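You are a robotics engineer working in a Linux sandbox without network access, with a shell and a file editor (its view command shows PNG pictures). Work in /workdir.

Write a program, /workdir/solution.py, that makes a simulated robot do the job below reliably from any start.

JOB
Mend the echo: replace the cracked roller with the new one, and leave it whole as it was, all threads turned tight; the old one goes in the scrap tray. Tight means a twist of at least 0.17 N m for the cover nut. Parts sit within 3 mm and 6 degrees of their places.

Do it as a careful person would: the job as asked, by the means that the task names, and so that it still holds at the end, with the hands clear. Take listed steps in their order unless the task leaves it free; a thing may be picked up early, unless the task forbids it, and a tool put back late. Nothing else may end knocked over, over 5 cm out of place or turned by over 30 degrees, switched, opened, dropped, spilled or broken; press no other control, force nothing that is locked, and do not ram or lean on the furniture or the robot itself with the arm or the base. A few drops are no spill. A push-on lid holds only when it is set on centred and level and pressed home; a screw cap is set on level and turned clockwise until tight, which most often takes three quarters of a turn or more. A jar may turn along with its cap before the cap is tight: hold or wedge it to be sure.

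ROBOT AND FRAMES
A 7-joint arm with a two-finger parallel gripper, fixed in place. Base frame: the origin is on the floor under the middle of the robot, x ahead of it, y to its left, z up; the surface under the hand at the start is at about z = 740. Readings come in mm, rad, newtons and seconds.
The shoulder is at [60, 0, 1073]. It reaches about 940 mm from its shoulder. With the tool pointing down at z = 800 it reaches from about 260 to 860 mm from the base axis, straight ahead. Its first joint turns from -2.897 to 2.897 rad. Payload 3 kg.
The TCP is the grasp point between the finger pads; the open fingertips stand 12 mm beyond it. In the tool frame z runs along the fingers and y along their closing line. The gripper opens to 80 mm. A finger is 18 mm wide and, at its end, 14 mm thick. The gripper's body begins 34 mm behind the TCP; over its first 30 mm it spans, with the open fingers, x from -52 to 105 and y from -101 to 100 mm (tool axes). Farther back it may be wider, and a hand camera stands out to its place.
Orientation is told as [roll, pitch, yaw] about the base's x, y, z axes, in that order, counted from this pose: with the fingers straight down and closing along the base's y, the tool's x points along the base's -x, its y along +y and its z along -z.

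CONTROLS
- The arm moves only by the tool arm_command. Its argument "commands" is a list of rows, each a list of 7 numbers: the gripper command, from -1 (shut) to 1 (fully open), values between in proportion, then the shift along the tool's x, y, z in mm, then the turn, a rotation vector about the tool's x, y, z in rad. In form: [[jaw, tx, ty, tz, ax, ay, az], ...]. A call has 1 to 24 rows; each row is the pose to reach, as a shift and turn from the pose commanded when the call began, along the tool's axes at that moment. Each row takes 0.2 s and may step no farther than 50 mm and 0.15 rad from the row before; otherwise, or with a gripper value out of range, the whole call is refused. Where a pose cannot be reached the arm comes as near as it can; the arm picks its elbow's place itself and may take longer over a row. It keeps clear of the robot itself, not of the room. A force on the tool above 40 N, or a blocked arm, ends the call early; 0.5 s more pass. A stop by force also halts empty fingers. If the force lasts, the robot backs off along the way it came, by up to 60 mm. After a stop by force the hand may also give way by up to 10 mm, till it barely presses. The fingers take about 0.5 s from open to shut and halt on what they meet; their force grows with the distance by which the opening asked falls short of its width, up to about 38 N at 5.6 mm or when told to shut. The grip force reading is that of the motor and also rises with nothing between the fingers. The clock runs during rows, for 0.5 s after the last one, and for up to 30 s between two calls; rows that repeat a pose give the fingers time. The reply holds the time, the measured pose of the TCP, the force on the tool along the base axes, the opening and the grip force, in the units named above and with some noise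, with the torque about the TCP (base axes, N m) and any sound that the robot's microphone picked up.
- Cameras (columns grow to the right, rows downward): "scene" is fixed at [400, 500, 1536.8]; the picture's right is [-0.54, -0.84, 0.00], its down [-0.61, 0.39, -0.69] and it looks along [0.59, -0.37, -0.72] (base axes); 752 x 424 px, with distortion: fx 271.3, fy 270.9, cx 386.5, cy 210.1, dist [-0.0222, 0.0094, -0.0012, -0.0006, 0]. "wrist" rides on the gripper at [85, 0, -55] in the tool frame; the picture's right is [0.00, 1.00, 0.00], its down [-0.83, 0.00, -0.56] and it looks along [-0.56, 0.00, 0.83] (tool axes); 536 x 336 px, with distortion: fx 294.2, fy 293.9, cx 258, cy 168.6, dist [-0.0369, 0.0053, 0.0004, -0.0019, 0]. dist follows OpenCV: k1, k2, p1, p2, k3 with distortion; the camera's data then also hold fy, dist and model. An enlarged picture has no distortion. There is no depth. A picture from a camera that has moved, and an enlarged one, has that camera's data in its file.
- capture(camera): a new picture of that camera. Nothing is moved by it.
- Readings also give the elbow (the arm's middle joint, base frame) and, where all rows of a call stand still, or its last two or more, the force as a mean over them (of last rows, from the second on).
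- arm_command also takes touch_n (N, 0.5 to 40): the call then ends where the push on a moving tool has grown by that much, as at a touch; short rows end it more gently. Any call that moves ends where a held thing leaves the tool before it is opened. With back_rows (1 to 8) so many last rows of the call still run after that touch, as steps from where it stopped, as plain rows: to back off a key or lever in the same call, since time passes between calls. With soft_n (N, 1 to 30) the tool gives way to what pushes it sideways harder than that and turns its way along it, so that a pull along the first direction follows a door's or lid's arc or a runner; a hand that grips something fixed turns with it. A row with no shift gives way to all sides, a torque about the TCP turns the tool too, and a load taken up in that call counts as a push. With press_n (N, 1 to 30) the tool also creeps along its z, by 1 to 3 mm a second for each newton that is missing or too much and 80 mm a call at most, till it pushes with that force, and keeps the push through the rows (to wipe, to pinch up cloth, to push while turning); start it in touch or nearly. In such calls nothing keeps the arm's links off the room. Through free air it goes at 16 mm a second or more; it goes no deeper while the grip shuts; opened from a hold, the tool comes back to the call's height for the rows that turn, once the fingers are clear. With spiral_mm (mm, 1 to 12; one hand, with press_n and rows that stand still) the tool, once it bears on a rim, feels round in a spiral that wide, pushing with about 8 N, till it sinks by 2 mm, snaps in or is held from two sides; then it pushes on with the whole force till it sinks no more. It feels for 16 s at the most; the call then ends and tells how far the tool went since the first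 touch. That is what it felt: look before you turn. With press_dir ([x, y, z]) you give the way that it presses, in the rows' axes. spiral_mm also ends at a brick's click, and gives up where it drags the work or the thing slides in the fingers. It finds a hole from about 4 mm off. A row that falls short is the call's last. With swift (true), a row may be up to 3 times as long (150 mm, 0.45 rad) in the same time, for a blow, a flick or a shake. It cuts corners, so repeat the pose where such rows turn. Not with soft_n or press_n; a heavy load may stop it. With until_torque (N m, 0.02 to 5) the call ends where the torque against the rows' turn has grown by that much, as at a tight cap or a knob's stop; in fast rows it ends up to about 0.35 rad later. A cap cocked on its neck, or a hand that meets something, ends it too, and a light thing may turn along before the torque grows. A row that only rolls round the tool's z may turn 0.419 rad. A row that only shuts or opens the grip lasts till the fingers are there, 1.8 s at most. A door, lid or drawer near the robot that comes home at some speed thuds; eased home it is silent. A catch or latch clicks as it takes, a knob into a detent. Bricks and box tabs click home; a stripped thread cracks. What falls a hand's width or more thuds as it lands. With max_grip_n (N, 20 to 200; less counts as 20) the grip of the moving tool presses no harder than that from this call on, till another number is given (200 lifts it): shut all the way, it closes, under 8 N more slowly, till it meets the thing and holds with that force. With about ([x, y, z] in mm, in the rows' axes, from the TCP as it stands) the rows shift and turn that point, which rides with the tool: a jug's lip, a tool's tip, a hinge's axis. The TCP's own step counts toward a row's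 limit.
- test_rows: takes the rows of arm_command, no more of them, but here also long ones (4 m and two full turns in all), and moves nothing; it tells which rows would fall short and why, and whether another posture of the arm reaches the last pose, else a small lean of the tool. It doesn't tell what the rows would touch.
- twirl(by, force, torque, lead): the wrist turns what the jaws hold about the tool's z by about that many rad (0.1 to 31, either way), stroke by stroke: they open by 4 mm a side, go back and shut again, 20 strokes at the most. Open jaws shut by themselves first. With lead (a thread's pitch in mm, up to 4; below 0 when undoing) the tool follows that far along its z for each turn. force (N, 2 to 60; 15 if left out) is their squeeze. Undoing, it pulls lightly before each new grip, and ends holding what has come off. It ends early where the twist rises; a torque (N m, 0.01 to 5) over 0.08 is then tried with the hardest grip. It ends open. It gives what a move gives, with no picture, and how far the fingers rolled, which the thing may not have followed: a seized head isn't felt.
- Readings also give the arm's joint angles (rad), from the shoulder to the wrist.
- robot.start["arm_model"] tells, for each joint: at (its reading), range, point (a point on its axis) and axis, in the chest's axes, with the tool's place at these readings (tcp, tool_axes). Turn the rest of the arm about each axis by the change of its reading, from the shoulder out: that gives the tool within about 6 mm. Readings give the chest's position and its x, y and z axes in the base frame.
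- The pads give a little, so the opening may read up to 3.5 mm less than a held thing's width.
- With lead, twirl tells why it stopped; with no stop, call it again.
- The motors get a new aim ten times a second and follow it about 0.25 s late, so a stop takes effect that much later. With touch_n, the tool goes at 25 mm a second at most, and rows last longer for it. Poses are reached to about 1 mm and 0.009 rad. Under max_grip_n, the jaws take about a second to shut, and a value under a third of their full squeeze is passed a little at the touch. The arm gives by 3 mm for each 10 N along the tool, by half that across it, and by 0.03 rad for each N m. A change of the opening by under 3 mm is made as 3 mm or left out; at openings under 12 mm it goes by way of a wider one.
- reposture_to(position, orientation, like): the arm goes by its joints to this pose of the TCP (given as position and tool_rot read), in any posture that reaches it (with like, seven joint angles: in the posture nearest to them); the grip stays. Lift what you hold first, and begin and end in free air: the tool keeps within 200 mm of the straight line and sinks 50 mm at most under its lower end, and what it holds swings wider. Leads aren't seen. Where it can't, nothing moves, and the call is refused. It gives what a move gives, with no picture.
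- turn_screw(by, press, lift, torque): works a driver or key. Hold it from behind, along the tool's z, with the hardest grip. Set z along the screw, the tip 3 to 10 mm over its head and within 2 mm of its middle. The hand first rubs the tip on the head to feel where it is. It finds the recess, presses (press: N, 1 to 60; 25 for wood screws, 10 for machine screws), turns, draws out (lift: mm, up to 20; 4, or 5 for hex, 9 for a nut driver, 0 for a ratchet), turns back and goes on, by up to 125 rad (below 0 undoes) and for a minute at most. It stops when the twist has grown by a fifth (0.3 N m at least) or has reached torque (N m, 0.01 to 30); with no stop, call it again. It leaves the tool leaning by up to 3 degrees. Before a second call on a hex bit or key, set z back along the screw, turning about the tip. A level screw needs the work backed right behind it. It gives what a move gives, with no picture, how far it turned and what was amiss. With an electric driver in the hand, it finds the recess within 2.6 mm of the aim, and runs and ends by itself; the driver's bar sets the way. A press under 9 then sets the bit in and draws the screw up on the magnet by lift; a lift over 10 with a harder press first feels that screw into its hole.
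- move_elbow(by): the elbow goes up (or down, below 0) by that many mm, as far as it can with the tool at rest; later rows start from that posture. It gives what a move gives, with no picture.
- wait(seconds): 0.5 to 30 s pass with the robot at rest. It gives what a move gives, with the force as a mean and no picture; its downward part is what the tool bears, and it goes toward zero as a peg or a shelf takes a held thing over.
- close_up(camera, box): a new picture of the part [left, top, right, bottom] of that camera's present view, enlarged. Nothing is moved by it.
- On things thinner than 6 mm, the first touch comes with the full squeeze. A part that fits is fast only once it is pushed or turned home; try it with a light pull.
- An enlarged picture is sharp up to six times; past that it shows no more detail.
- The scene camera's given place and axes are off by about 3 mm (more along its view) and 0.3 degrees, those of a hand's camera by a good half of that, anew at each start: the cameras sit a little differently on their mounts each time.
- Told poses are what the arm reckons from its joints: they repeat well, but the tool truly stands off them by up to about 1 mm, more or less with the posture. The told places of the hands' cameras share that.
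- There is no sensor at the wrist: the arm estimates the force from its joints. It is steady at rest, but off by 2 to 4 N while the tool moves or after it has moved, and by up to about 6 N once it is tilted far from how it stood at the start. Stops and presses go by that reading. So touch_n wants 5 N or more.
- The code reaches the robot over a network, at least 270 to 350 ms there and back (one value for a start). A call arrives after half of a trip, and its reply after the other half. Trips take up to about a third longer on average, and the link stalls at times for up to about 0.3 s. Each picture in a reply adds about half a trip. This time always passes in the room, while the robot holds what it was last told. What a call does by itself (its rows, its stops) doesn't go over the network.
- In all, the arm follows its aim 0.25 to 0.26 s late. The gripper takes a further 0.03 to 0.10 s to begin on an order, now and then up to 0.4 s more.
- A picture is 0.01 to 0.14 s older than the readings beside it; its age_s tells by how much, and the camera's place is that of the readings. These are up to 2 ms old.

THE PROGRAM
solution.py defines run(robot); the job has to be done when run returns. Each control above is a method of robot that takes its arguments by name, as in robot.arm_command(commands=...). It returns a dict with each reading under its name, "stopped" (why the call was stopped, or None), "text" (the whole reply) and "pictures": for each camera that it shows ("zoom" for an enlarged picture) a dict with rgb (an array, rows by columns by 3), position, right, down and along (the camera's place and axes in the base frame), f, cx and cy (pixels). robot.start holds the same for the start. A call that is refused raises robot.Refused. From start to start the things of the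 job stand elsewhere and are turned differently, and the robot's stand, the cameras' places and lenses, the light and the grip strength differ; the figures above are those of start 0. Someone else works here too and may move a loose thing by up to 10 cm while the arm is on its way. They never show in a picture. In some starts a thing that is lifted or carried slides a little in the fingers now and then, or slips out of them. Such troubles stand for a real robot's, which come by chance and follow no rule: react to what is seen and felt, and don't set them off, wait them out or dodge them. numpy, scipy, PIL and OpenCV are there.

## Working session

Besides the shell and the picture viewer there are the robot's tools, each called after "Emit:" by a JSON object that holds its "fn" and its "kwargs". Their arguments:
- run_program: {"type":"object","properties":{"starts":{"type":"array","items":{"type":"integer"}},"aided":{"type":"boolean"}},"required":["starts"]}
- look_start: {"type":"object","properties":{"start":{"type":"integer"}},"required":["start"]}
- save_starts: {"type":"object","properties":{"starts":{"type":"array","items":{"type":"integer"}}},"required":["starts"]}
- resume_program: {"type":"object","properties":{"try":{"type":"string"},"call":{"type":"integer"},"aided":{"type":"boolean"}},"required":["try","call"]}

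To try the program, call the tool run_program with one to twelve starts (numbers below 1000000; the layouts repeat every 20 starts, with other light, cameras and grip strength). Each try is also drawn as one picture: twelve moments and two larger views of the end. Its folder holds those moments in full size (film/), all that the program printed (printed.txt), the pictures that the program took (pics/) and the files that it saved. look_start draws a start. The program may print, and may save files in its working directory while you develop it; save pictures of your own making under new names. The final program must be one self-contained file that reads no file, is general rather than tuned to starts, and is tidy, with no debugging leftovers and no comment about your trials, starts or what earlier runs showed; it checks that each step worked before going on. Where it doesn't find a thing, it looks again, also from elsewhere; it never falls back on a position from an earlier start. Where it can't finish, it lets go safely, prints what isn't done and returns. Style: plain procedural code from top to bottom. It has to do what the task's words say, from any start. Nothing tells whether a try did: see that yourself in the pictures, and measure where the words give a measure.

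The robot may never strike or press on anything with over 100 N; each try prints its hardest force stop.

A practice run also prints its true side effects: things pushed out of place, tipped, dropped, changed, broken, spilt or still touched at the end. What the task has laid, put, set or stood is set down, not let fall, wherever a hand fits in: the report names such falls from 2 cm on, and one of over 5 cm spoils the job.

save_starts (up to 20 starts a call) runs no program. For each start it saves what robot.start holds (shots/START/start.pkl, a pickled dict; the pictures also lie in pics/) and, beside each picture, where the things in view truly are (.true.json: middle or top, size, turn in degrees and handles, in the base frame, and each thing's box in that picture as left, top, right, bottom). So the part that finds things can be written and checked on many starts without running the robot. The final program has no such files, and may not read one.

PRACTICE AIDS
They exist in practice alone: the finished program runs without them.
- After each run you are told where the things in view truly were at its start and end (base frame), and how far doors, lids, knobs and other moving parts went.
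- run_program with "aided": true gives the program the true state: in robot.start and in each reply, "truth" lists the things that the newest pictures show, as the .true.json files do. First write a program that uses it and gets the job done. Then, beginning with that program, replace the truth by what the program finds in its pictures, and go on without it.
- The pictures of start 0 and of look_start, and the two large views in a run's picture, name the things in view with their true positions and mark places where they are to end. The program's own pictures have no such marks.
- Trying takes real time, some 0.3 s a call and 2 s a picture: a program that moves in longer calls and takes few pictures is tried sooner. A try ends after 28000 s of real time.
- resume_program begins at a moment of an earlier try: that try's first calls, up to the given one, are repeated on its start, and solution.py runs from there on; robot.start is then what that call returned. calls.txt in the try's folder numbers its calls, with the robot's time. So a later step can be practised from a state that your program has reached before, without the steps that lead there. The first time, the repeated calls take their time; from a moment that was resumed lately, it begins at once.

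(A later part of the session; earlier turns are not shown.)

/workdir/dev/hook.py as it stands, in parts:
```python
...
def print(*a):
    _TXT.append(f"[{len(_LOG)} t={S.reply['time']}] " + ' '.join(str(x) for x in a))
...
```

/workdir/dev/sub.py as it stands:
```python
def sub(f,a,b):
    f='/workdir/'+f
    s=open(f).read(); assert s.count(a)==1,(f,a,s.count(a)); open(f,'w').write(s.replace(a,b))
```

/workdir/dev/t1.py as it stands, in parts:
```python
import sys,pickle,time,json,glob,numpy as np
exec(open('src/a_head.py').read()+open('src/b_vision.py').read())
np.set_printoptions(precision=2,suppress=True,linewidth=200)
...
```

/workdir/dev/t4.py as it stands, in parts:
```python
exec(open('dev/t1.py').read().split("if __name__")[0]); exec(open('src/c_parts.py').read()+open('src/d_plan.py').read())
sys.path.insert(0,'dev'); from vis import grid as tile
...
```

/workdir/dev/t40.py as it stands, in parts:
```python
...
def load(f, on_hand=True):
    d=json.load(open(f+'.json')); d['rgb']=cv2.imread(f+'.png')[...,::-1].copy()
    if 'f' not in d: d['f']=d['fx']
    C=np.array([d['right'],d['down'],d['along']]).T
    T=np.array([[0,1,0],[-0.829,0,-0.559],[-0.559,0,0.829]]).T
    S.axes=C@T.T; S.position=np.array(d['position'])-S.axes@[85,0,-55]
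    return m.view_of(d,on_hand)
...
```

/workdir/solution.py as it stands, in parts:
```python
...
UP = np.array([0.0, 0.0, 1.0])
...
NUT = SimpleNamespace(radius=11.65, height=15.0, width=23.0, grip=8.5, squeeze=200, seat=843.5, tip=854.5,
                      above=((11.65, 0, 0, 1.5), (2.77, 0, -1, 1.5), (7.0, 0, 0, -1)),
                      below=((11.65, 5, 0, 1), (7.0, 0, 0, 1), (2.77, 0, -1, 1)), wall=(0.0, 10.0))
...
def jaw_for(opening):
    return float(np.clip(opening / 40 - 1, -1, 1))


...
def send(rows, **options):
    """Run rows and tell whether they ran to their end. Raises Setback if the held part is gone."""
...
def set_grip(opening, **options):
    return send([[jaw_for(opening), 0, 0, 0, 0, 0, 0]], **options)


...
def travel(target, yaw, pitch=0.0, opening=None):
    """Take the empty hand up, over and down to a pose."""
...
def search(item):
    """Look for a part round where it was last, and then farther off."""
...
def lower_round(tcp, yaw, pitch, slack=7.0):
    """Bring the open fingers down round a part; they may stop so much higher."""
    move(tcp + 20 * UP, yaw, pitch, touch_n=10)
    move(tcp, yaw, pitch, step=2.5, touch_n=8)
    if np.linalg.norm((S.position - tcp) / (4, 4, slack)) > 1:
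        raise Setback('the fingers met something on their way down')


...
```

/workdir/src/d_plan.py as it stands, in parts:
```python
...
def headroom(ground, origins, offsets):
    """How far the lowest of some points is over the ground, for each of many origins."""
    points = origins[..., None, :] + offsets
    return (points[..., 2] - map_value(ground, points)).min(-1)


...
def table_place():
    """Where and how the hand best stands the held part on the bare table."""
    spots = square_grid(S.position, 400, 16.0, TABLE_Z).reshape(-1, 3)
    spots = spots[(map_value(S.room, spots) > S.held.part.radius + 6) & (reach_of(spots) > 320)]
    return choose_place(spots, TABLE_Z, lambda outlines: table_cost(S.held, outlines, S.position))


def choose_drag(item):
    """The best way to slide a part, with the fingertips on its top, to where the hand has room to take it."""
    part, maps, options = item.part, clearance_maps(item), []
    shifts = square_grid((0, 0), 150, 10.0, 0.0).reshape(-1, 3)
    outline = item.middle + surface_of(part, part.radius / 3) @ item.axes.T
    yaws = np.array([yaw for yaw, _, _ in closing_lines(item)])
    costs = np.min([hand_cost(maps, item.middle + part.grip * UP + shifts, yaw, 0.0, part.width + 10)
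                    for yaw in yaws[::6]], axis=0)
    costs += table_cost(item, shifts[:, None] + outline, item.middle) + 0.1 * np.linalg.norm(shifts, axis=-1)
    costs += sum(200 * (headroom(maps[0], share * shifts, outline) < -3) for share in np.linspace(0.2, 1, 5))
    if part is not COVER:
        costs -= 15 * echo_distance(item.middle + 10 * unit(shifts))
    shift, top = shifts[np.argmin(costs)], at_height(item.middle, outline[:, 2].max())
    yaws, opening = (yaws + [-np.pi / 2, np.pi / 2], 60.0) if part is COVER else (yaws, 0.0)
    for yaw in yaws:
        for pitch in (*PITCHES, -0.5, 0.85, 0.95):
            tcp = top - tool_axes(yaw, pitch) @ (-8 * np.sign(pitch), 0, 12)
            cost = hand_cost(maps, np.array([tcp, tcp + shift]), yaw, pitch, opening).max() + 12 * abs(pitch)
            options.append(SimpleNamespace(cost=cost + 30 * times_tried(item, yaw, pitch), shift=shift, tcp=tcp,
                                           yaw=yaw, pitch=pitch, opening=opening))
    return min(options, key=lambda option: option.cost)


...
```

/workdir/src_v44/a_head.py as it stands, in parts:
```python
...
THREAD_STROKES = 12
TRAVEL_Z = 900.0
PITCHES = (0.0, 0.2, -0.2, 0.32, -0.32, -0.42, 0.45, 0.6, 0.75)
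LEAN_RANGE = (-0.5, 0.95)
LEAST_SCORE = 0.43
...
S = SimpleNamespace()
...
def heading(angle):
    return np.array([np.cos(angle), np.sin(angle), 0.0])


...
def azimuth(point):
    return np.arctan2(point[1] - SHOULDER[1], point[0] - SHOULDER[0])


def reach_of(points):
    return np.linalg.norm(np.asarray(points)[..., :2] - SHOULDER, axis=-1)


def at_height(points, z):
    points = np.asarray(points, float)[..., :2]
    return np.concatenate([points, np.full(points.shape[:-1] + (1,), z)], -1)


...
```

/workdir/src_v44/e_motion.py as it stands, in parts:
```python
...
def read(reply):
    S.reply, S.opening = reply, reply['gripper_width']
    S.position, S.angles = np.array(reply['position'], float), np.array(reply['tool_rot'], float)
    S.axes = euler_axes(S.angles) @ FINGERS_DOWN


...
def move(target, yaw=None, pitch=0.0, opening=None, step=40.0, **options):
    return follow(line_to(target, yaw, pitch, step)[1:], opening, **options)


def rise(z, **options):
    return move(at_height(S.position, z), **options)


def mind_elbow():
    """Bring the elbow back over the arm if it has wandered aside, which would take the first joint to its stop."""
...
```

```bash
cd /workdir && python3 - <<'E'
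import json,glob,numpy as np,collections
R=collections.defaultdict(list)
for f in sorted(glob.glob('shots/4[01]?/pics/*scene.true.json')):
    for t in json.load(open(f))['things']:
        p=t.get('centre')
        if p: R[t['name']].append(round(float(np.hypot(p[0]-60,p[1]))))
for k,v in R.items(): print(k,sorted(v))
E
```

```text
tape echo [440, 474, 486, 486, 486, 492, 503, 529, 545, 582, 588, 614, 627, 629, 630, 658, 668, 669, 715, 722]
new roller [398, 417, 432, 441, 455, 467, 474, 479, 481, 488, 504, 510, 513, 515, 518, 523, 526, 628, 657, 660]
head cover [423, 465, 467, 467, 470, 473, 491, 513, 529, 565, 570, 601, 611, 611, 614, 639, 649, 653, 696, 703]
cover nut [380, 392, 418, 425, 438, 442, 444, 467, 472, 474, 511, 515, 520, 521, 529, 529, 531, 553, 556, 565, 571, 571, 589, 596, 597, 621, 622, 641, 646, 647, 647, 668, 671, 674, 680, 682, 687, 719, 719, 745]
scrap tray [435, 519, 528, 611, 665, 674, 677, 722]
caddy [431, 431, 487, 493, 530, 555, 598, 603]
head cleaner bottle [610, 676]
cracked roller [640, 655, 691]
caddy leaflet [838]
swab tube [673]
```

```bash
cd /workdir && python3 - <<'E'
exec(open('dev/sub.py').read())
sub('src/a_head.py',"TRAVEL_Z = 900.0\n","TRAVEL_Z = 900.0\nLEAST_REACH = 320.0\n")
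sub('src/d_plan.py',"(reach_of(spots) > 320)]","(reach_of(spots) > LEAST_REACH)]")
sub('src/d_plan.py',"""    costs += sum(200 * (headroom(maps[0], share""","""    costs += 100 * (reach_of(item.middle + shifts) < LEAST_REACH)
    costs += sum(200 * (headroom(maps[0], share""")
sub('src/e_motion.py',"""def rise(z, **options):
    return move(at_height(S.position, z), **options)
""","""def rise(z, **options):
    \"\"\"Go straight up. Close to the robot, where the elbow can't fold enough for that, go outward as well.\"\"\"
    outward = max(0.0, LEAST_REACH - reach_of(S.position)) * np.clip((z - S.position[2]) / 130, 0, 1)
    return move(at_height(S.position + outward * heading(azimuth(S.position)), z), **options)
""")
E
dev/build.sh final; awk 'length>120' solution.py; python3 -m pyflakes solution.py 2>/dev/null; grep -n "_DROP\|_wrap" solution.py; cp solution.py solution_final_c.py
```

```text
1566 solution.py
```

Emit:
{"fn": "run_program", "kwargs": {"starts": [224,225,226,227,228,229,230,231,232,233,234,235], "aided": false}}

```text
start 224: the program ran to its end; ended at 947 s after 434 calls; force stops 0; side effects: none; picture: runs/051_start224/film.png
truly, at the start (base frame, mm): tape echo middle [585.0, 65.0, 794.0], turned -52.0 degrees; new roller middle [657.0, 274.0, 747.0], turned -77.0 degrees; head cover middle [570.0, 53.0, 826.0], turned -52.0 degrees; cover nut middle [509.0, 130.0, 844.0], turned -52.0 degrees; cover nut middle [630.0, -24.0, 844.0], turned -52.0 degrees; scrap tray top [749.0, 196.0, 744.0], turned 141.0 degrees; caddy middle [328.0, 399.0, 766.0], turned -45.0 degrees
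truly, at the end (base frame, mm): tape echo middle [584.0, 64.0, 794.0], turned -52.0 degrees; head cover middle [569.0, 52.0, 826.0], turned -52.0 degrees; cover nut middle [508.0, 129.0, 844.0], turned -86.0 degrees; cover nut middle [629.0, -25.0, 844.0], turned 96.0 degrees; cracked roller middle [751.0, 199.0, 751.0], turned -54.0 degrees; scrap tray top [749.0, 196.0, 744.0], turned 141.0 degrees; scrap tray middle [749.0, 196.0, 753.0], turned 141.0 degrees; echo leaflet middle [885.0, 403.0, 873.0], turned -48.0 degrees
The new roller is in, the echo is closed and the cracked roller is in the scrap tray.

start 225: the program ran to its end; ended at 934 s after 431 calls; force stops 0; side effects: none; picture: runs/051_start225/film.png
truly, at the start (base frame, mm): tape echo middle [616.0, 295.0, 794.0], turned -45.0 degrees; new roller middle [509.0, 153.0, 747.0], turned 70.0 degrees; head cover middle [602.0, 282.0, 826.0], turned -45.0 degrees; cover nut middle [533.0, 351.0, 844.0], turned -45.0 degrees; cover nut middle [671.0, 212.0, 844.0], turned -45.0 degrees; cracked roller middle [627.0, 256.0, 811.0], turned -45.0 degrees; scrap tray top [834.0, 134.0, 744.0], turned -45.0 degrees
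truly, at the end (base frame, mm): tape echo middle [615.0, 294.0, 794.0], turned -45.0 degrees; head cover middle [600.0, 281.0, 826.0], turned -45.0 degrees; cover nut middle [532.0, 350.0, 844.0], turned 83.0 degrees; cover nut middle [670.0, 211.0, 844.0], turned -71.0 degrees; cracked roller middle [832.0, 125.0, 751.0], turned -75.0 degrees; scrap tray top [835.0, 135.0, 744.0], turned -45.0 degrees; scrap tray middle [835.0, 135.0, 753.0], turned -45.0 degrees; echo leaflet middle [870.0, 391.0, 873.0], turned -48.0 degrees
The new roller is in, the echo is closed and the cracked roller is in the scrap tray.

start 226: the program ran to its end; ended at 965 s after 431 calls; force stops 0; side effects: none; picture: runs/051_start226/film.png
truly, at the start (base frame, mm): tape echo middle [536.0, 388.0, 794.0], turned -1.0 degrees; new roller middle [564.0, 141.0, 747.0], turned -152.0 degrees; head cover middle [535.0, 369.0, 826.0], turned -1.0 degrees; cover nut middle [437.0, 371.0, 844.0], turned -1.0 degrees; cover nut middle [633.0, 367.0, 844.0], turned -1.0 degrees; scrap tray top [693.0, 205.0, 744.0], turned -45.0 degrees
truly, at the end (base frame, mm): tape echo middle [535.0, 387.0, 794.0], turned -1.0 degrees; new roller middle [570.0, 367.0, 811.0], turned -101.0 degrees; head cover middle [535.0, 367.0, 826.0], turned -1.0 degrees; cover nut middle [437.0, 369.0, 844.0], turned -23.0 degrees; cover nut middle [633.0, 365.0, 844.0], turned -19.0 degrees; cracked roller middle [693.0, 210.0, 751.0], turned 0.0 degrees; scrap tray top [693.0, 205.0, 744.0], turned -45.0 degrees; scrap tray middle [693.0, 205.0, 753.0], turned -45.0 degrees
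The new roller is in, the echo is closed and the cracked roller is in the scrap tray.

start 227: the program ran to its end; ended at 972 s after 439 calls; force stops 0; side effects: none; picture: runs/051_start227/film.png
truly, at the start (base frame, mm): tape echo middle [461.0, 182.0, 794.0], turned -42.0 degrees; new roller middle [331.0, 336.0, 747.0], turned -138.0 degrees; head cover middle [448.0, 168.0, 826.0], turned -42.0 degrees; cover nut middle [375.0, 233.0, 844.0], turned -42.0 degrees; cover nut middle [521.0, 102.0, 844.0], turned -42.0 degrees; scrap tray top [533.0, 371.0, 744.0], turned 173.0 degrees; scrap tray middle [533.0, 371.0, 753.0], turned 173.0 degrees; caddy middle [222.0, 505.0, 766.0], turned -45.0 degrees
truly, at the end (base frame, mm): tape echo middle [460.0, 181.0, 794.0], turned -42.0 degrees; head cover middle [447.0, 167.0, 826.0], turned -42.0 degrees; cover nut middle [374.0, 232.0, 844.0], turned 91.0 degrees; cover nut middle [520.0, 101.0, 844.0], turned 101.0 degrees; cracked roller middle [535.0, 387.0, 751.0], turned -37.0 degrees; scrap tray top [533.0, 371.0, 744.0], turned 173.0 degrees; scrap tray middle [533.0, 371.0, 753.0], turned 173.0 degrees; echo leaflet middle [775.0, 487.0, 873.0], turned -51.0 degrees; caddy middle [222.0, 505.0, 766.0], turned -45.0 degrees
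The new roller is in, the echo is closed and the cracked roller is in the scrap tray.

start 228: the program ran to its end; ended at 917 s after 434 calls; force stops 0; side effects: none; picture: runs/051_start228/film.png
truly, at the start (base frame, mm): tape echo middle [661.0, 388.0, 794.0], turned -67.0 degrees; new roller middle [471.0, 246.0, 747.0], turned 109.0 degrees; head cover middle [643.0, 380.0, 826.0], turned -67.0 degrees; cover nut middle [604.0, 470.0, 844.0], turned -67.0 degrees; cover nut middle [682.0, 290.0, 844.0], turned -67.0 degrees; scrap tray top [785.0, 184.0, 744.0], turned 16.0 degrees
truly, at the end (base frame, mm): tape echo middle [660.0, 388.0, 794.0], turned -67.0 degrees; head cover middle [643.0, 380.0, 826.0], turned -67.0 degrees; cover nut middle [604.0, 470.0, 844.0], turned 25.0 degrees; cover nut middle [681.0, 290.0, 844.0], turned -110.0 degrees; cracked roller middle [805.0, 194.0, 751.0], turned -59.0 degrees; scrap tray top [785.0, 184.0, 744.0], turned 16.0 degrees; scrap tray middle [785.0, 184.0, 753.0], turned 16.0 degrees
The new roller is in, the echo is closed and the cracked roller is in the scrap tray.

start 229: the program ran to its end; ended at 978 s after 453 calls; force stops 0; side effects: none; picture: runs/051_start229/film.png
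truly, at the start (base frame, mm): tape echo middle [525.0, 142.0, 794.0], turned -42.0 degrees; new roller middle [617.0, 290.0, 747.0], turned 86.0 degrees; head cover middle [512.0, 128.0, 826.0], turned -42.0 degrees; cover nut middle [439.0, 193.0, 844.0], turned -42.0 degrees; cover nut middle [585.0, 63.0, 844.0], turned -42.0 degrees; scrap tray top [522.0, 387.0, 744.0], turned 138.0 degrees
truly, at the end (base frame, mm): tape echo middle [524.0, 142.0, 794.0], turned -42.0 degrees; head cover middle [511.0, 127.0, 826.0], turned -42.0 degrees; cover nut middle [438.0, 192.0, 844.0], turned -77.0 degrees; cracked roller middle [525.0, 397.0, 751.0], turned -12.0 degrees; scrap tray top [522.0, 388.0, 744.0], turned 138.0 degrees; scrap tray middle [522.0, 388.0, 753.0], turned 138.0 degrees; echo leaflet middle [786.0, 512.0, 873.0], turned -46.0 degrees; caddy middle [222.0, 505.0, 766.0], turned -45.0 degrees
The new roller is in, the echo is closed and the cracked roller is in the scrap tray.

start 230: the program ran to its end; ended at 992 s after 449 calls; force stops 0; side effects: none; picture: runs/051_start230/film.png
truly, at the start (base frame, mm): tape echo middle [545.0, 135.0, 794.0], turned -24.0 degrees; new roller middle [442.0, 293.0, 747.0], turned -52.0 degrees; head cover middle [537.0, 117.0, 826.0], turned -24.0 degrees; cover nut middle [447.0, 157.0, 844.0], turned -24.0 degrees; cover nut middle [626.0, 78.0, 844.0], turned -24.0 degrees; scrap tray top [799.0, 28.0, 744.0], turned -45.0 degrees; caddy middle [293.0, 363.0, 766.0], turned -45.0 degrees; head cleaner bottle middle [269.0, 573.0, 780.0], turned -45.0 degrees; duster middle [127.0, 560.0, 756.0], its own corners [[36.0, 632.0, 742.0], [56.0, 527.0, 741.0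], [134.0, 435.0, 741.0], [180.0, 603.0, 741.0]], 29% lying open; swab tube middle [187.0, 661.0, 780.0], turned -45.0 degrees; dust brush middle [145.0, 704.0, 776.0], turned -45.0 degrees
truly, at the end (base frame, mm): tape echo middle [543.0, 134.0, 794.0], turned -24.0 degrees; head cover middle [536.0, 116.0, 826.0], turned -24.0 degrees; cover nut middle [446.0, 156.0, 844.0], turned -55.0 degrees; cover nut middle [625.0, 76.0, 844.0], turned -42.0 degrees; cracked roller middle [803.0, 29.0, 751.0], turned -61.0 degrees; scrap tray top [799.0, 28.0, 744.0], turned -45.0 degrees; scrap tray middle [799.0, 28.0, 753.0], turned -45.0 degrees; echo leaflet middle [817.0, 288.0, 873.0], turned -41.0 degrees
The new roller is in, the echo is closed and the cracked roller is in the scrap tray.

start 231: the program ran to its end; ended at 953 s after 437 calls; force stops 0; side effects: none; picture: runs/051_start231/film.png
truly, at the start (base frame, mm): tape echo middle [490.0, 226.0, 794.0], turned -42.0 degrees; new roller middle [370.0, 405.0, 747.0], turned 34.0 degrees; head cover middle [477.0, 211.0, 826.0], turned -42.0 degrees; cover nut middle [405.0, 277.0, 844.0], turned -42.0 degrees; cover nut middle [550.0, 146.0, 844.0], turned -42.0 degrees; scrap tray top [693.0, 134.0, 744.0], turned -45.0 degrees; echo leaflet middle [715.0, 430.0, 873.0], turned -57.0 degrees
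truly, at the end (base frame, mm): tape echo middle [489.0, 225.0, 794.0], turned -42.0 degrees; head cover middle [476.0, 211.0, 826.0], turned -43.0 degrees; cover nut middle [404.0, 276.0, 844.0], turned 86.0 degrees; cover nut middle [549.0, 145.0, 844.0], turned -81.0 degrees; cracked roller middle [694.0, 138.0, 751.0], turned 23.0 degrees; scrap tray top [693.0, 134.0, 744.0], turned -45.0 degrees; scrap tray middle [693.0, 134.0, 753.0], turned -45.0 degrees; echo leaflet middle [715.0, 430.0, 873.0], turned -57.0 degrees
The new roller is in, the echo is closed and the cracked roller is in the scrap tray.

start 232: the program ran to its end; ended at 934 s after 428 calls; force stops 0; side effects: none; picture: runs/051_start232/film.png
truly, at the start (base frame, mm): tape echo middle [590.0, 407.0, 794.0], turned -44.0 degrees; new roller middle [388.0, 383.0, 747.0], turned 180.0 degrees; head cover middle [576.0, 393.0, 826.0], turned -44.0 degrees; cover nut middle [506.0, 461.0, 844.0], turned -44.0 degrees; cover nut middle [647.0, 325.0, 844.0], turned -44.0 degrees; scrap tray top [764.0, 276.0, 744.0], turned -45.0 degrees; caddy middle [257.0, 611.0, 766.0], turned -45.0 degrees
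truly, at the end (base frame, mm): tape echo middle [589.0, 406.0, 794.0], turned -44.0 degrees; head cover middle [576.0, 392.0, 826.0], turned -44.0 degrees; cover nut middle [505.0, 461.0, 844.0], turned -98.0 degrees; cover nut middle [646.0, 324.0, 844.0], turned -84.0 degrees; cracked roller middle [763.0, 281.0, 751.0], turned 45.0 degrees; scrap tray top [764.0, 276.0, 744.0], turned -45.0 degrees; scrap tray middle [764.0, 276.0, 753.0], turned -45.0 degrees; echo leaflet middle [793.0, 575.0, 873.0], turned -49.0 degrees
The new roller is in, the echo is closed and the cracked roller is in the scrap tray.

start 233: the program ran to its end; ended at 941 s after 434 calls; force stops 0; side effects: none; picture: runs/051_start233/film.png
truly, at the start (base frame, mm): tape echo middle [586.0, 143.0, 794.0], turned -37.0 degrees; new roller middle [434.0, 279.0, 747.0], turned 34.0 degrees; head cover middle [574.0, 127.0, 826.0], turned -37.0 degrees; cover nut middle [496.0, 187.0, 844.0], turned -37.0 degrees; cover nut middle [652.0, 68.0, 844.0], turned -37.0 degrees; scrap tray top [765.0, 20.0, 744.0], turned 148.0 degrees; caddy middle [293.0, 363.0, 766.0], turned -45.0 degrees
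truly, at the end (base frame, mm): tape echo middle [585.0, 142.0, 794.0], turned -37.0 degrees; head cover middle [573.0, 126.0, 826.0], turned -38.0 degrees; cover nut middle [495.0, 186.0, 844.0], turned -67.0 degrees; cover nut middle [651.0, 67.0, 844.0], turned -60.0 degrees; cracked roller middle [768.0, 23.0, 751.0], turned 58.0 degrees; scrap tray top [765.0, 20.0, 744.0], turned 148.0 degrees; scrap tray middle [765.0, 20.0, 753.0], turned 148.0 degrees; echo leaflet middle [824.0, 280.0, 873.0], turned -52.0 degrees
The new roller is in, the echo is closed and the cracked roller is in the scrap tray.

start 234: the program ran to its end; ended at 948 s after 432 calls; force stops 0; side effects: none; picture: runs/051_start234/film.png
truly, at the start (base frame, mm): tape echo middle [586.0, 262.0, 794.0], turned -36.0 degrees; new roller middle [451.0, 146.0, 747.0], turned -24.0 degrees; head cover middle [574.0, 246.0, 826.0], turned -36.0 degrees; cover nut middle [495.0, 304.0, 844.0], turned -36.0 degrees; cover nut middle [653.0, 188.0, 844.0], turned -36.0 degrees; scrap tray top [774.0, 109.0, 744.0], turned -79.0 degrees; caddy middle [328.0, 399.0, 766.0], turned -45.0 degrees
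truly, at the end (base frame, mm): tape echo middle [584.0, 260.0, 794.0], turned -36.0 degrees; head cover middle [573.0, 244.0, 826.0], turned -36.0 degrees; cover nut middle [494.0, 303.0, 844.0], turned -65.0 degrees; cover nut middle [652.0, 186.0, 844.0], turned 108.0 degrees; cracked roller middle [771.0, 113.0, 751.0], turned -33.0 degrees; scrap tray top [774.0, 109.0, 744.0], turned -79.0 degrees; scrap tray middle [774.0, 109.0, 753.0], turned -79.0 degrees; echo leaflet middle [867.0, 323.0, 873.0], turned -38.0 degrees
The new roller is in, the echo is closed and the cracked roller is in the scrap tray.

start 235: the program ran to its end; ended at 928 s after 437 calls; force stops 0; side effects: none; picture: runs/051_start235/film.png
truly, at the start (base frame, mm): tape echo middle [465.0, 279.0, 794.0], turned -33.0 degrees; new roller middle [457.0, 21.0, 747.0], turned 147.0 degrees; head cover middle [454.0, 262.0, 826.0], turned -33.0 degrees; cover nut middle [372.0, 316.0, 844.0], turned -33.0 degrees; cover nut middle [536.0, 209.0, 844.0], turned -33.0 degrees; scrap tray top [577.0, 42.0, 744.0], turned -29.0 degrees; caddy middle [222.0, 434.0, 766.0], turned -45.0 degrees; head cleaner bottle middle [198.0, 643.0, 780.0], turned -45.0 degrees; duster middle [57.0, 630.0, 756.0], its own corners [[-35.0, 703.0, 742.0], [-15.0, 598.0, 741.0], [63.0, 506.0, 741.0], [109.0, 674.0, 741.0]], 29% lying open; swab tube middle [117.0, 732.0, 780.0], turned -45.0 degrees
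truly, at the end (base frame, mm): tape echo middle [464.0, 277.0, 794.0], turned -33.0 degrees; new roller middle [483.0, 241.0, 811.0], turned 176.0 degrees; head cover middle [453.0, 261.0, 826.0], turned -33.0 degrees; cover nut middle [371.0, 314.0, 844.0], turned -59.0 degrees; cover nut middle [535.0, 207.0, 844.0], turned -73.0 degrees; cracked roller middle [579.0, 46.0, 751.0], turned -74.0 degrees; scrap tray top [577.0, 42.0, 744.0], turned -29.0 degrees; scrap tray middle [577.0, 42.0, 753.0], turned -29.0 degrees
The new roller is in, the echo is closed and the cracked roller is in the scrap tray.
```

```bash
cd /workdir && cat dev/ends.py && python3 dev/ends.py /tmp/ends229.png runs/051_start229 runs/047_start217 2>&1 | tail -3; for d in runs/051_start*; do echo $d $(cat $d/printed.txt | tr '\n' '|' | cut -c1-200); done; ls runs/051_start229; grep -c "torque" runs/051_start229/calls.txt
```

```text
import sys,glob,cv2,numpy as np
out=[]
for r in sys.argv[2:]:
    fs=sorted(glob.glob(f'/workdir/runs/{r}/pics/*_wrist.png'))
    zs=sorted(glob.glob(f'/workdir/runs/{r}/pics/*_zoom.png'))
    for f in (fs[-3],fs[-2],zs[-1]):
        im=cv2.resize(cv2.imread(f),(536,336)); cv2.putText(im,r+' '+f.split('/')[-1],(4,14),0,0.5,(0,255,255),1); out.append(im)
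cv2.imwrite(sys.argv[1],np.vstack([np.hstack(out[i:i+3]) for i in range(0,len(out),3)]))
    for f in (fs[-3],fs[-2],zs[-1]):
              ~~^^^^
IndexError: list index out of range
runs/051_start224 The new roller is in, the echo is closed and the cracked roller is in the scrap tray.|
runs/051_start225 The new roller is in, the echo is closed and the cracked roller is in the scrap tray.|
runs/051_start226 The new roller is in, the echo is closed and the cracked roller is in the scrap tray.|
runs/051_start227 The new roller is in, the echo is closed and the cracked roller is in the scrap tray.|
runs/051_start228 The new roller is in, the echo is closed and the cracked roller is in the scrap tray.|
runs/051_start229 The new roller is in, the echo is closed and the cracked roller is in the scrap tray.|
runs/051_start230 The new roller is in, the echo is closed and the cracked roller is in the scrap tray.|
runs/051_start231 The new roller is in, the echo is closed and the cracked roller is in the scrap tray.|
runs/051_start232 The new roller is in, the echo is closed and the cracked roller is in the scrap tray.|
runs/051_start233 The new roller is in, the echo is closed and the cracked roller is in the scrap tray.|
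runs/051_start234 The new roller is in, the echo is closed and the cracked roller is in the scrap tray.|
runs/051_start235 The new roller is in, the echo is closed and the cracked roller is in the scrap tray.|
calls.txt
film
film.png
pics
printed.txt
solution.py
0
```

View /workdir/runs/051_start229/film.png

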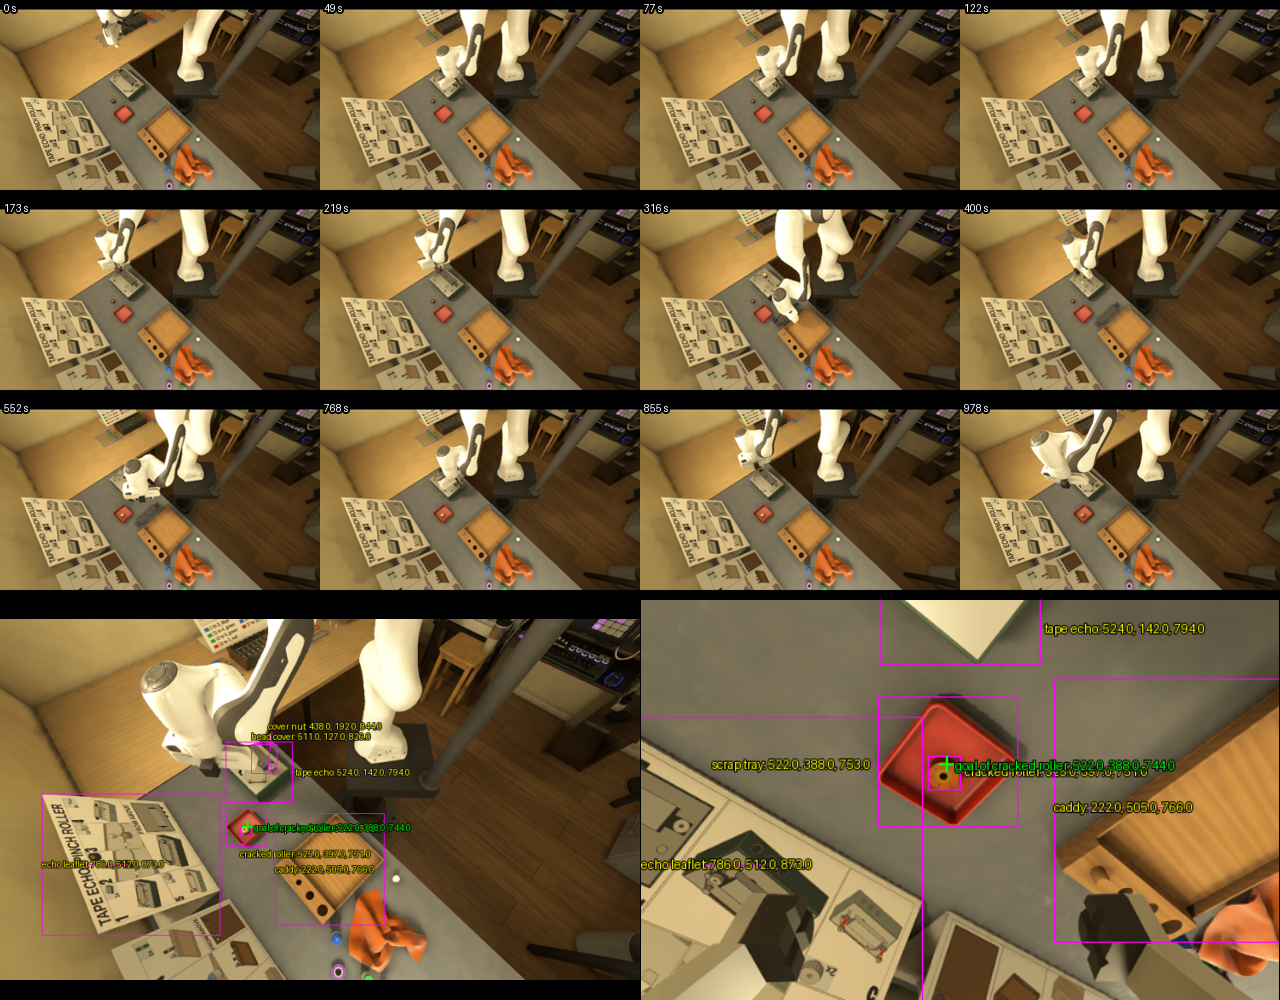

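```bash
cd /workdir && python3 - <<'E'
import glob,cv2,numpy as np
out=[]
for r in [f'051_start{k}' for k in range(224,236)]:
    fs=sorted(glob.glob(f'/workdir/runs/{r}/pics/*_wrist.png'))
    im=cv2.resize(cv2.imread(fs[-2]),(536,336)); cv2.putText(im,r+' '+fs[-2].split('/')[-1],(4,14),0,0.5,(0,255,255),1); out.append(im)
cv2.imwrite('/tmp/ends_all.png',np.vstack([np.hstack(out[i:i+3]) for i in range(0,len(out),3)]))
E
tail -45 runs/051_start229/calls.txt | cut -c1-170
```

```text
409 884.8 s arm_command
410 887.4 s arm_command
411 888.5 s arm_command
412 891.7 s arm_command
413 894.6 s arm_command
414 895.6 s arm_command
415 899.0 s arm_command
416 902.2 s arm_command
417 903.3 s arm_command
418 906.8 s arm_command
419 909.6 s arm_command
420 910.8 s arm_command
421 913.0 s arm_command
422 914.7 s arm_command
423 915.7 s arm_command
424 918.0 s arm_command
425 919.5 s arm_command
426 920.5 s arm_command
427 922.5 s arm_command
428 924.0 s arm_command
429 925.0 s arm_command
430 928.1 s arm_command
431 931.1 s arm_command
432 932.2 s arm_command
433 933.5 s arm_command
434 935.4 s move_elbow
435 938.0 s arm_command
436 938.5 s close_up
437 941.9 s arm_command
438 942.2 s close_up
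439 944.0 s arm_command
440 947.4 s arm_command
441 947.8 s capture
442 951.2 s arm_command
443 951.5 s capture
444 965.1 s arm_command
445 965.5 s close_up
446 968.9 s arm_command
447 969.3 s close_up
448 971.0 s arm_command
449 974.3 s arm_command
450 974.6 s capture
451 976.0 s arm_command
452 977.0 s arm_command
453 978.3 s arm_command
```

View /tmp/ends_all.png

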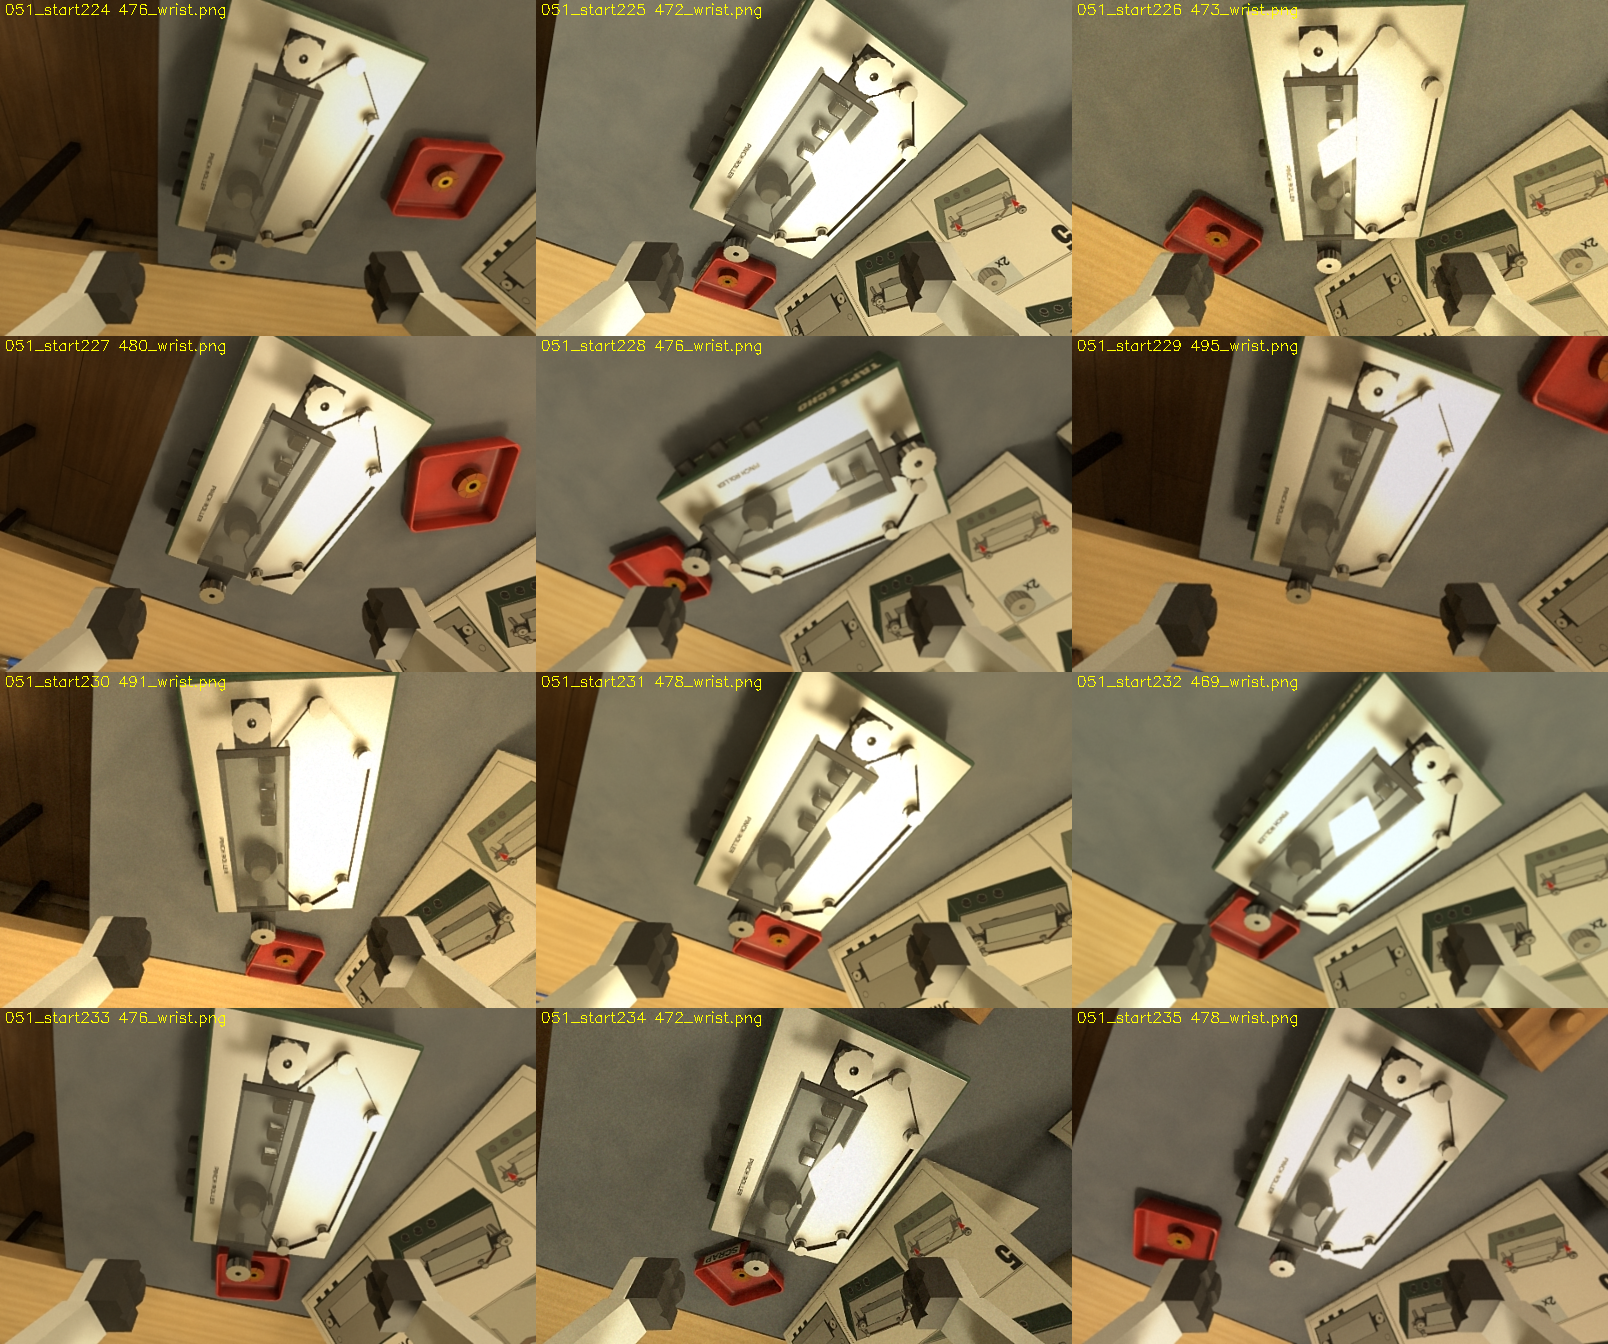

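```bash
cd /workdir && python3 - <<'E'
import pickle,glob,re,numpy as np
cur=open('solution.py').read()
def fn(s,name):
    m=re.search(r'\ndef '+name+r'\(.*?(?=\n\n\n)',s,re.S); return m and m.group(0)
n=0
for f in sorted(glob.glob('runs/04*/log.pkl')+glob.glob('runs/03[5-9]*/log.pkl')):
    s=open(f.replace('log.pkl','solution.py')).read()
    if any(fn(s,k)!=fn(cur,k) for k in ('tighten','stroke')): continue
    L=pickle.load(open(f,'rb'))['log']
    idx=[i for i,e in enumerate(L) if 'tighten' in e['stack'] and 'stroke' in e['stack'] and 'moment' in e.get('reply',{})]
    groups=[]
    for i in idx:
        if groups and i-groups[-1][-1]<=4: groups[-1].append(i)
        else: groups.append([i])
    for g in groups:
        row=[]
        for i in g[-4:]:
            r=L[i]['reply']; before=L[i-1]['reply']
            row.append('%5.2f%s'%(r['moment'][2]-before['moment'][2],'*' if r['stopped'] else ' '))
        print(f.split('/')[1],len(g),' '.join(row)); n+=1
print(n)
E
```

```text
035_start140 16 -0.14*  0.24* -0.04*  0.07 
035_start140 16 -0.04* -0.27* -0.08*  0.02 
035_start142 16  0.07* -0.06*  0.18*  0.21 
035_start142 16  0.12*  0.23*  0.47* -0.06 
035_start144 16  0.21* -0.33* -0.10* -0.09 
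035_start144 16  0.03*  0.08* -0.11* -0.26 
035_start145 16 -0.23* -0.10*  0.29*  0.18 
035_start145 16  0.26*  0.03*  0.07*  0.15 
035_start145 16  0.17*  0.13*  0.18*  0.15 
035_start146 16 -0.01*  0.02*  0.09*  0.14 
035_start146 16 -0.28*  0.06*  0.00*  0.41 
035_start148 16 -0.04*  0.06* -0.14*  0.05 
035_start148 16 -0.09* -0.19*  0.08*  0.05 
035_start149 16 -0.06* -0.07* -0.37*  0.38 
035_start149 16 -0.01* -0.01* -0.22*  0.21 
035_start150 16 -0.05* -0.11*  0.09*  0.05 
035_start150 16 -0.25*  0.26*  0.11*  0.16 
035_start152 16  0.13*  0.01* -0.04* -0.09 
035_start152 16 -0.25* -0.02* -0.13*  0.07 
035_start152 16 -0.01* -0.12* -0.25*  0.15 
035_start153 16 -0.14*  0.02*  0.15* -0.01 
035_start153 16 -0.04*  0.25*  0.01*  0.05 
035_start154 16  0.15* -0.24* -0.08*  0.04 
035_start154 16  0.06*  0.00*  0.09* -0.06 
035_start156 16  0.07*  0.02* -0.23* -0.05 
035_start156 16  0.08* -0.20*  0.13*  0.10 
036_start141 16  0.14*  0.02* -0.02* -0.19 
036_start141 16 -0.16*  0.05* -0.06*  0.02 
036_start143 16  0.02* -0.11*  0.08*  0.09 
036_start143 16  0.03*  0.04*  0.15*  0.02 
036_start145 16 -0.13*  0.03*  0.03*  0.10 
036_start145 16 -0.12*  0.16*  0.23* -0.07 
036_start149 16 -0.02* -0.15* -0.16*  0.02 
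036_start149 16 -0.18* -0.25* -0.11*  0.42 
036_start152 16  0.12* -0.14*  0.14* -0.28 
036_start152 16  0.09*  0.25*  0.21*  0.24 
040_start200 16 -0.07*  0.05*  0.17* -0.02 
040_start200 16 -0.07* -0.12* -0.03*  0.04 
040_start201 16 -0.02* -0.10* -0.02* -0.06 
040_start201 16 -0.38* -0.07*  0.01*  0.20 
040_start202 16  0.09* -0.07*  0.04* -0.01 
040_start202 16 -0.04*  0.03*  0.12* -0.14 
040_start203 16 -0.07* -0.05*  0.01*  0.08 
040_start203 16 -0.20*  0.19*  0.12* -0.12 
040_start204 16  0.10* -0.21*  0.01* -0.01 
040_start204 16  0.25*  0.04*  0.02*  0.15 
040_start205 16  0.38* -0.06*  0.14*  0.15 
040_start205 16 -0.05* -0.46* -0.03*  0.05 
040_start206 16  0.19*  0.00*  0.06* -0.23 
040_start206 16  0.02*  0.09* -0.03*  0.17 
040_start211 16 -0.17*  0.03*  0.04*  0.19 
040_start211 16  0.05* -0.25* -0.12*  0.11 
042_start21 16 -0.15*  0.06*  0.16* -0.08 
042_start21 16 -0.01*  0.22*  0.15*  0.03 
042_start22 16 -0.16* -0.04* -0.04* -0.15 
042_start22 16  0.03* -0.08* -0.12* -0.10 
042_start23 16  0.19* -0.21* -0.27*  0.04 
042_start23 16  0.23* -0.19* -0.37*  0.48 
042_start24 16 -0.23*  0.01* -0.13*  0.38 
042_start25 16  0.13* -0.08* -0.04*  0.05 
042_start25 16  0.16* -0.14* -0.15*  0.09 
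042_start26 16 -0.33*  0.00*  0.03*  0.01 
042_start26 16 -0.05* -0.22* -0.02*  0.36 
042_start27 16  0.06*  0.01* -0.19*  0.10 
042_start27 16 -0.13*  0.00*  0.10*  0.21 
042_start28 16 -0.15* -0.03* -0.20*  0.22 
042_start28 16 -0.16*  0.10*  0.14*  0.22 
042_start29 16  0.18*  0.35* -0.04* -0.21 
042_start29 16 -0.11*  0.05*  0.21*  0.00 
042_start30 16  0.08*  0.13*  0.09*  0.20 
042_start30 16  0.05*  0.03*  0.05*  0.30 
042_start31 16 -0.13* -0.01*  0.00*  0.22 
042_start31 16  0.06* -0.01* -0.10*  0.04 
045_start20 16 -0.14*  0.20*  0.13*  0.08 
045_start20 16  0.02*  0.00*  0.01*  0.02 
045_start22 16 -0.05*  0.02*  0.04*  0.19 
045_start22 16 -0.13* -0.08* -0.01*  0.15 
045_start23 16 -0.07*  0.06* -0.13*  0.21 
045_start23 2 -0.09  -0.09 
045_start23 16 -0.15* -0.10* -0.04*  0.04 
045_start24 16 -0.02* -0.07*  0.11* -0.26 
045_start24 16  0.29*  0.22*  0.13*  0.25 
045_start24 16 -0.17*  0.22* -0.19*  0.08 
045_start24 16  0.26* -0.04*  0.07* -0.04 
045_start25 16 -0.01*  0.07*  0.04*  0.11 
045_start26 16  0.29* -0.07* -0.14* -0.11 
045_start27 16  0.15*  0.09*  0.03*  0.04 
045_start27 16  0.18* -0.10* -0.05*  0.02 
045_start28 16 -0.06*  0.11* -0.01* -0.07 
045_start28 16  0.07* -0.07* -0.13*  0.24 
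045_start29 16 -0.07*  0.17*  0.09* -0.17 
045_start29 16 -0.18*  0.30*  0.24* -0.12 
045_start29 16  0.31* -0.09* -0.28*  0.23 
045_start29 16 -0.13*  0.03* -0.11* -0.19 
045_start33 16 -0.06* -0.01* -0.14*  0.44 
045_start33 16 -0.13* -0.08* -0.07* -0.14 
96
```

```bash
cd /workdir && cat > dev/gauge.py <<'E'


def _moment(n=14):
    values = []
    for _ in range(n):
        read(S.robot.wait(seconds=0.5))
        values.append(S.reply['moment'][2])
    return np.mean(values), np.std(values) / np.sqrt(n)


def run(robot):
    S.robot, S.items, S.held, S.mount, S.heard = robot, [], None, np.zeros(6), ''
    read(robot.start)
    S.jaw = jaw_for(S.opening)
    for xy in _NUTS:
        tcp = np.array([*xy, NUT.seat + NUT.grip]); yaw = azimuth(tcp) + 0.6
        travel(tcp + 60 * UP, yaw, 0.0, NUT.width + 10)
        lower_round(tcp, yaw, 0.0)
        send([[jaw, 0, 0, 0, 0, 0, 0] for jaw in (jaw_for(NUT.width - 2), -1, -1)], max_grip_n=200)
        print('nut', xy, 'opening', S.opening, 'grip', S.reply['grasp_force'])
        zero = _moment(30)
        print('  zero %.3f +- %.3f' % zero)
        for k in range(4):
            send([[-1, 0, 0, 0, 0, 0, 0.02], [-1, 0, 0, 0, 0, 0, 0.02]])
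            m = _moment(20)
            print('  tightening by %.2f rad: twist %.3f +- %.3f' % (0.02 * (k + 1), m[0] - zero[0], m[1]))
        set_grip(NUT.width + 10)
        m = _moment(30)
        print('  let go: %.3f +- %.3f' % (m[0] - zero[0], m[1]))
        rise(1000.0)
    travel(np.array([400.0, -200.0, 1050.0]), -0.3)
E
(cat solution_final_c.py; echo; echo "_NUTS = [(508,129),(629,-25)]"; cat dev/gauge.py) > solution.py; tail -2 runs/051_start224/calls.txt
```

```text
433 945.8 s arm_command
434 947.1 s arm_command
```

Emit:
{"fn": "resume_program", "kwargs": {"try": "051_start224", "call": 434}}

```text
start 224: the program ran to its end; ended at 1367 s after 302 calls; force stops 0; side effects: none; picture: runs/052_start224/film.png
truly, at the start (base frame, mm): tape echo middle [585.0, 65.0, 794.0], turned -52.0 degrees; new roller middle [657.0, 274.0, 747.0], turned -77.0 degrees; head cover middle [570.0, 53.0, 826.0], turned -52.0 degrees; cover nut middle [509.0, 130.0, 844.0], turned -52.0 degrees; cover nut middle [630.0, -24.0, 844.0], turned -52.0 degrees; scrap tray top [749.0, 196.0, 744.0], turned 141.0 degrees; caddy middle [328.0, 399.0, 766.0], turned -45.0 degrees
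truly, at the end (base frame, mm): tape echo middle [584.0, 64.0, 794.0], turned -52.0 degrees; new roller middle [591.0, 24.0, 811.0], turned 125.0 degrees; head cover middle [569.0, 52.0, 826.0], turned -52.0 degrees; cover nut middle [508.0, 129.0, 844.0], turned -87.0 degrees; cover nut middle [629.0, -25.0, 844.0], turned 102.0 degrees; cracked roller middle [751.0, 199.0, 751.0], turned -54.0 degrees; scrap tray top [749.0, 196.0, 744.0], turned 141.0 degrees
nut (508, 129) opening 22.6 grip 40.4
  zero -0.004 +- 0.010
  tightening by 0.02 rad: twist 0.071 +- 0.011
  tightening by 0.04 rad: twist 0.097 +- 0.015
  tightening by 0.06 rad: twist 0.144 +- 0.012
  tightening by 0.08 rad: twist 0.125 +- 0.014
  let go: 0.010 +- 0.001
nut (629, -25) opening 23.0 grip 40.5
  zero 0.048 +- 0.012
  tightening by 0.02 rad: twist -0.037 +- 0.016
  tightening by 0.04 rad: twist -0.069 +- 0.012
  tightening by 0.06 rad: twist 0.005 +- 0.012
  tightening by 0.08 rad: twist 0.024 +- 0.010
  let go: 0.026 +- 0.001
```

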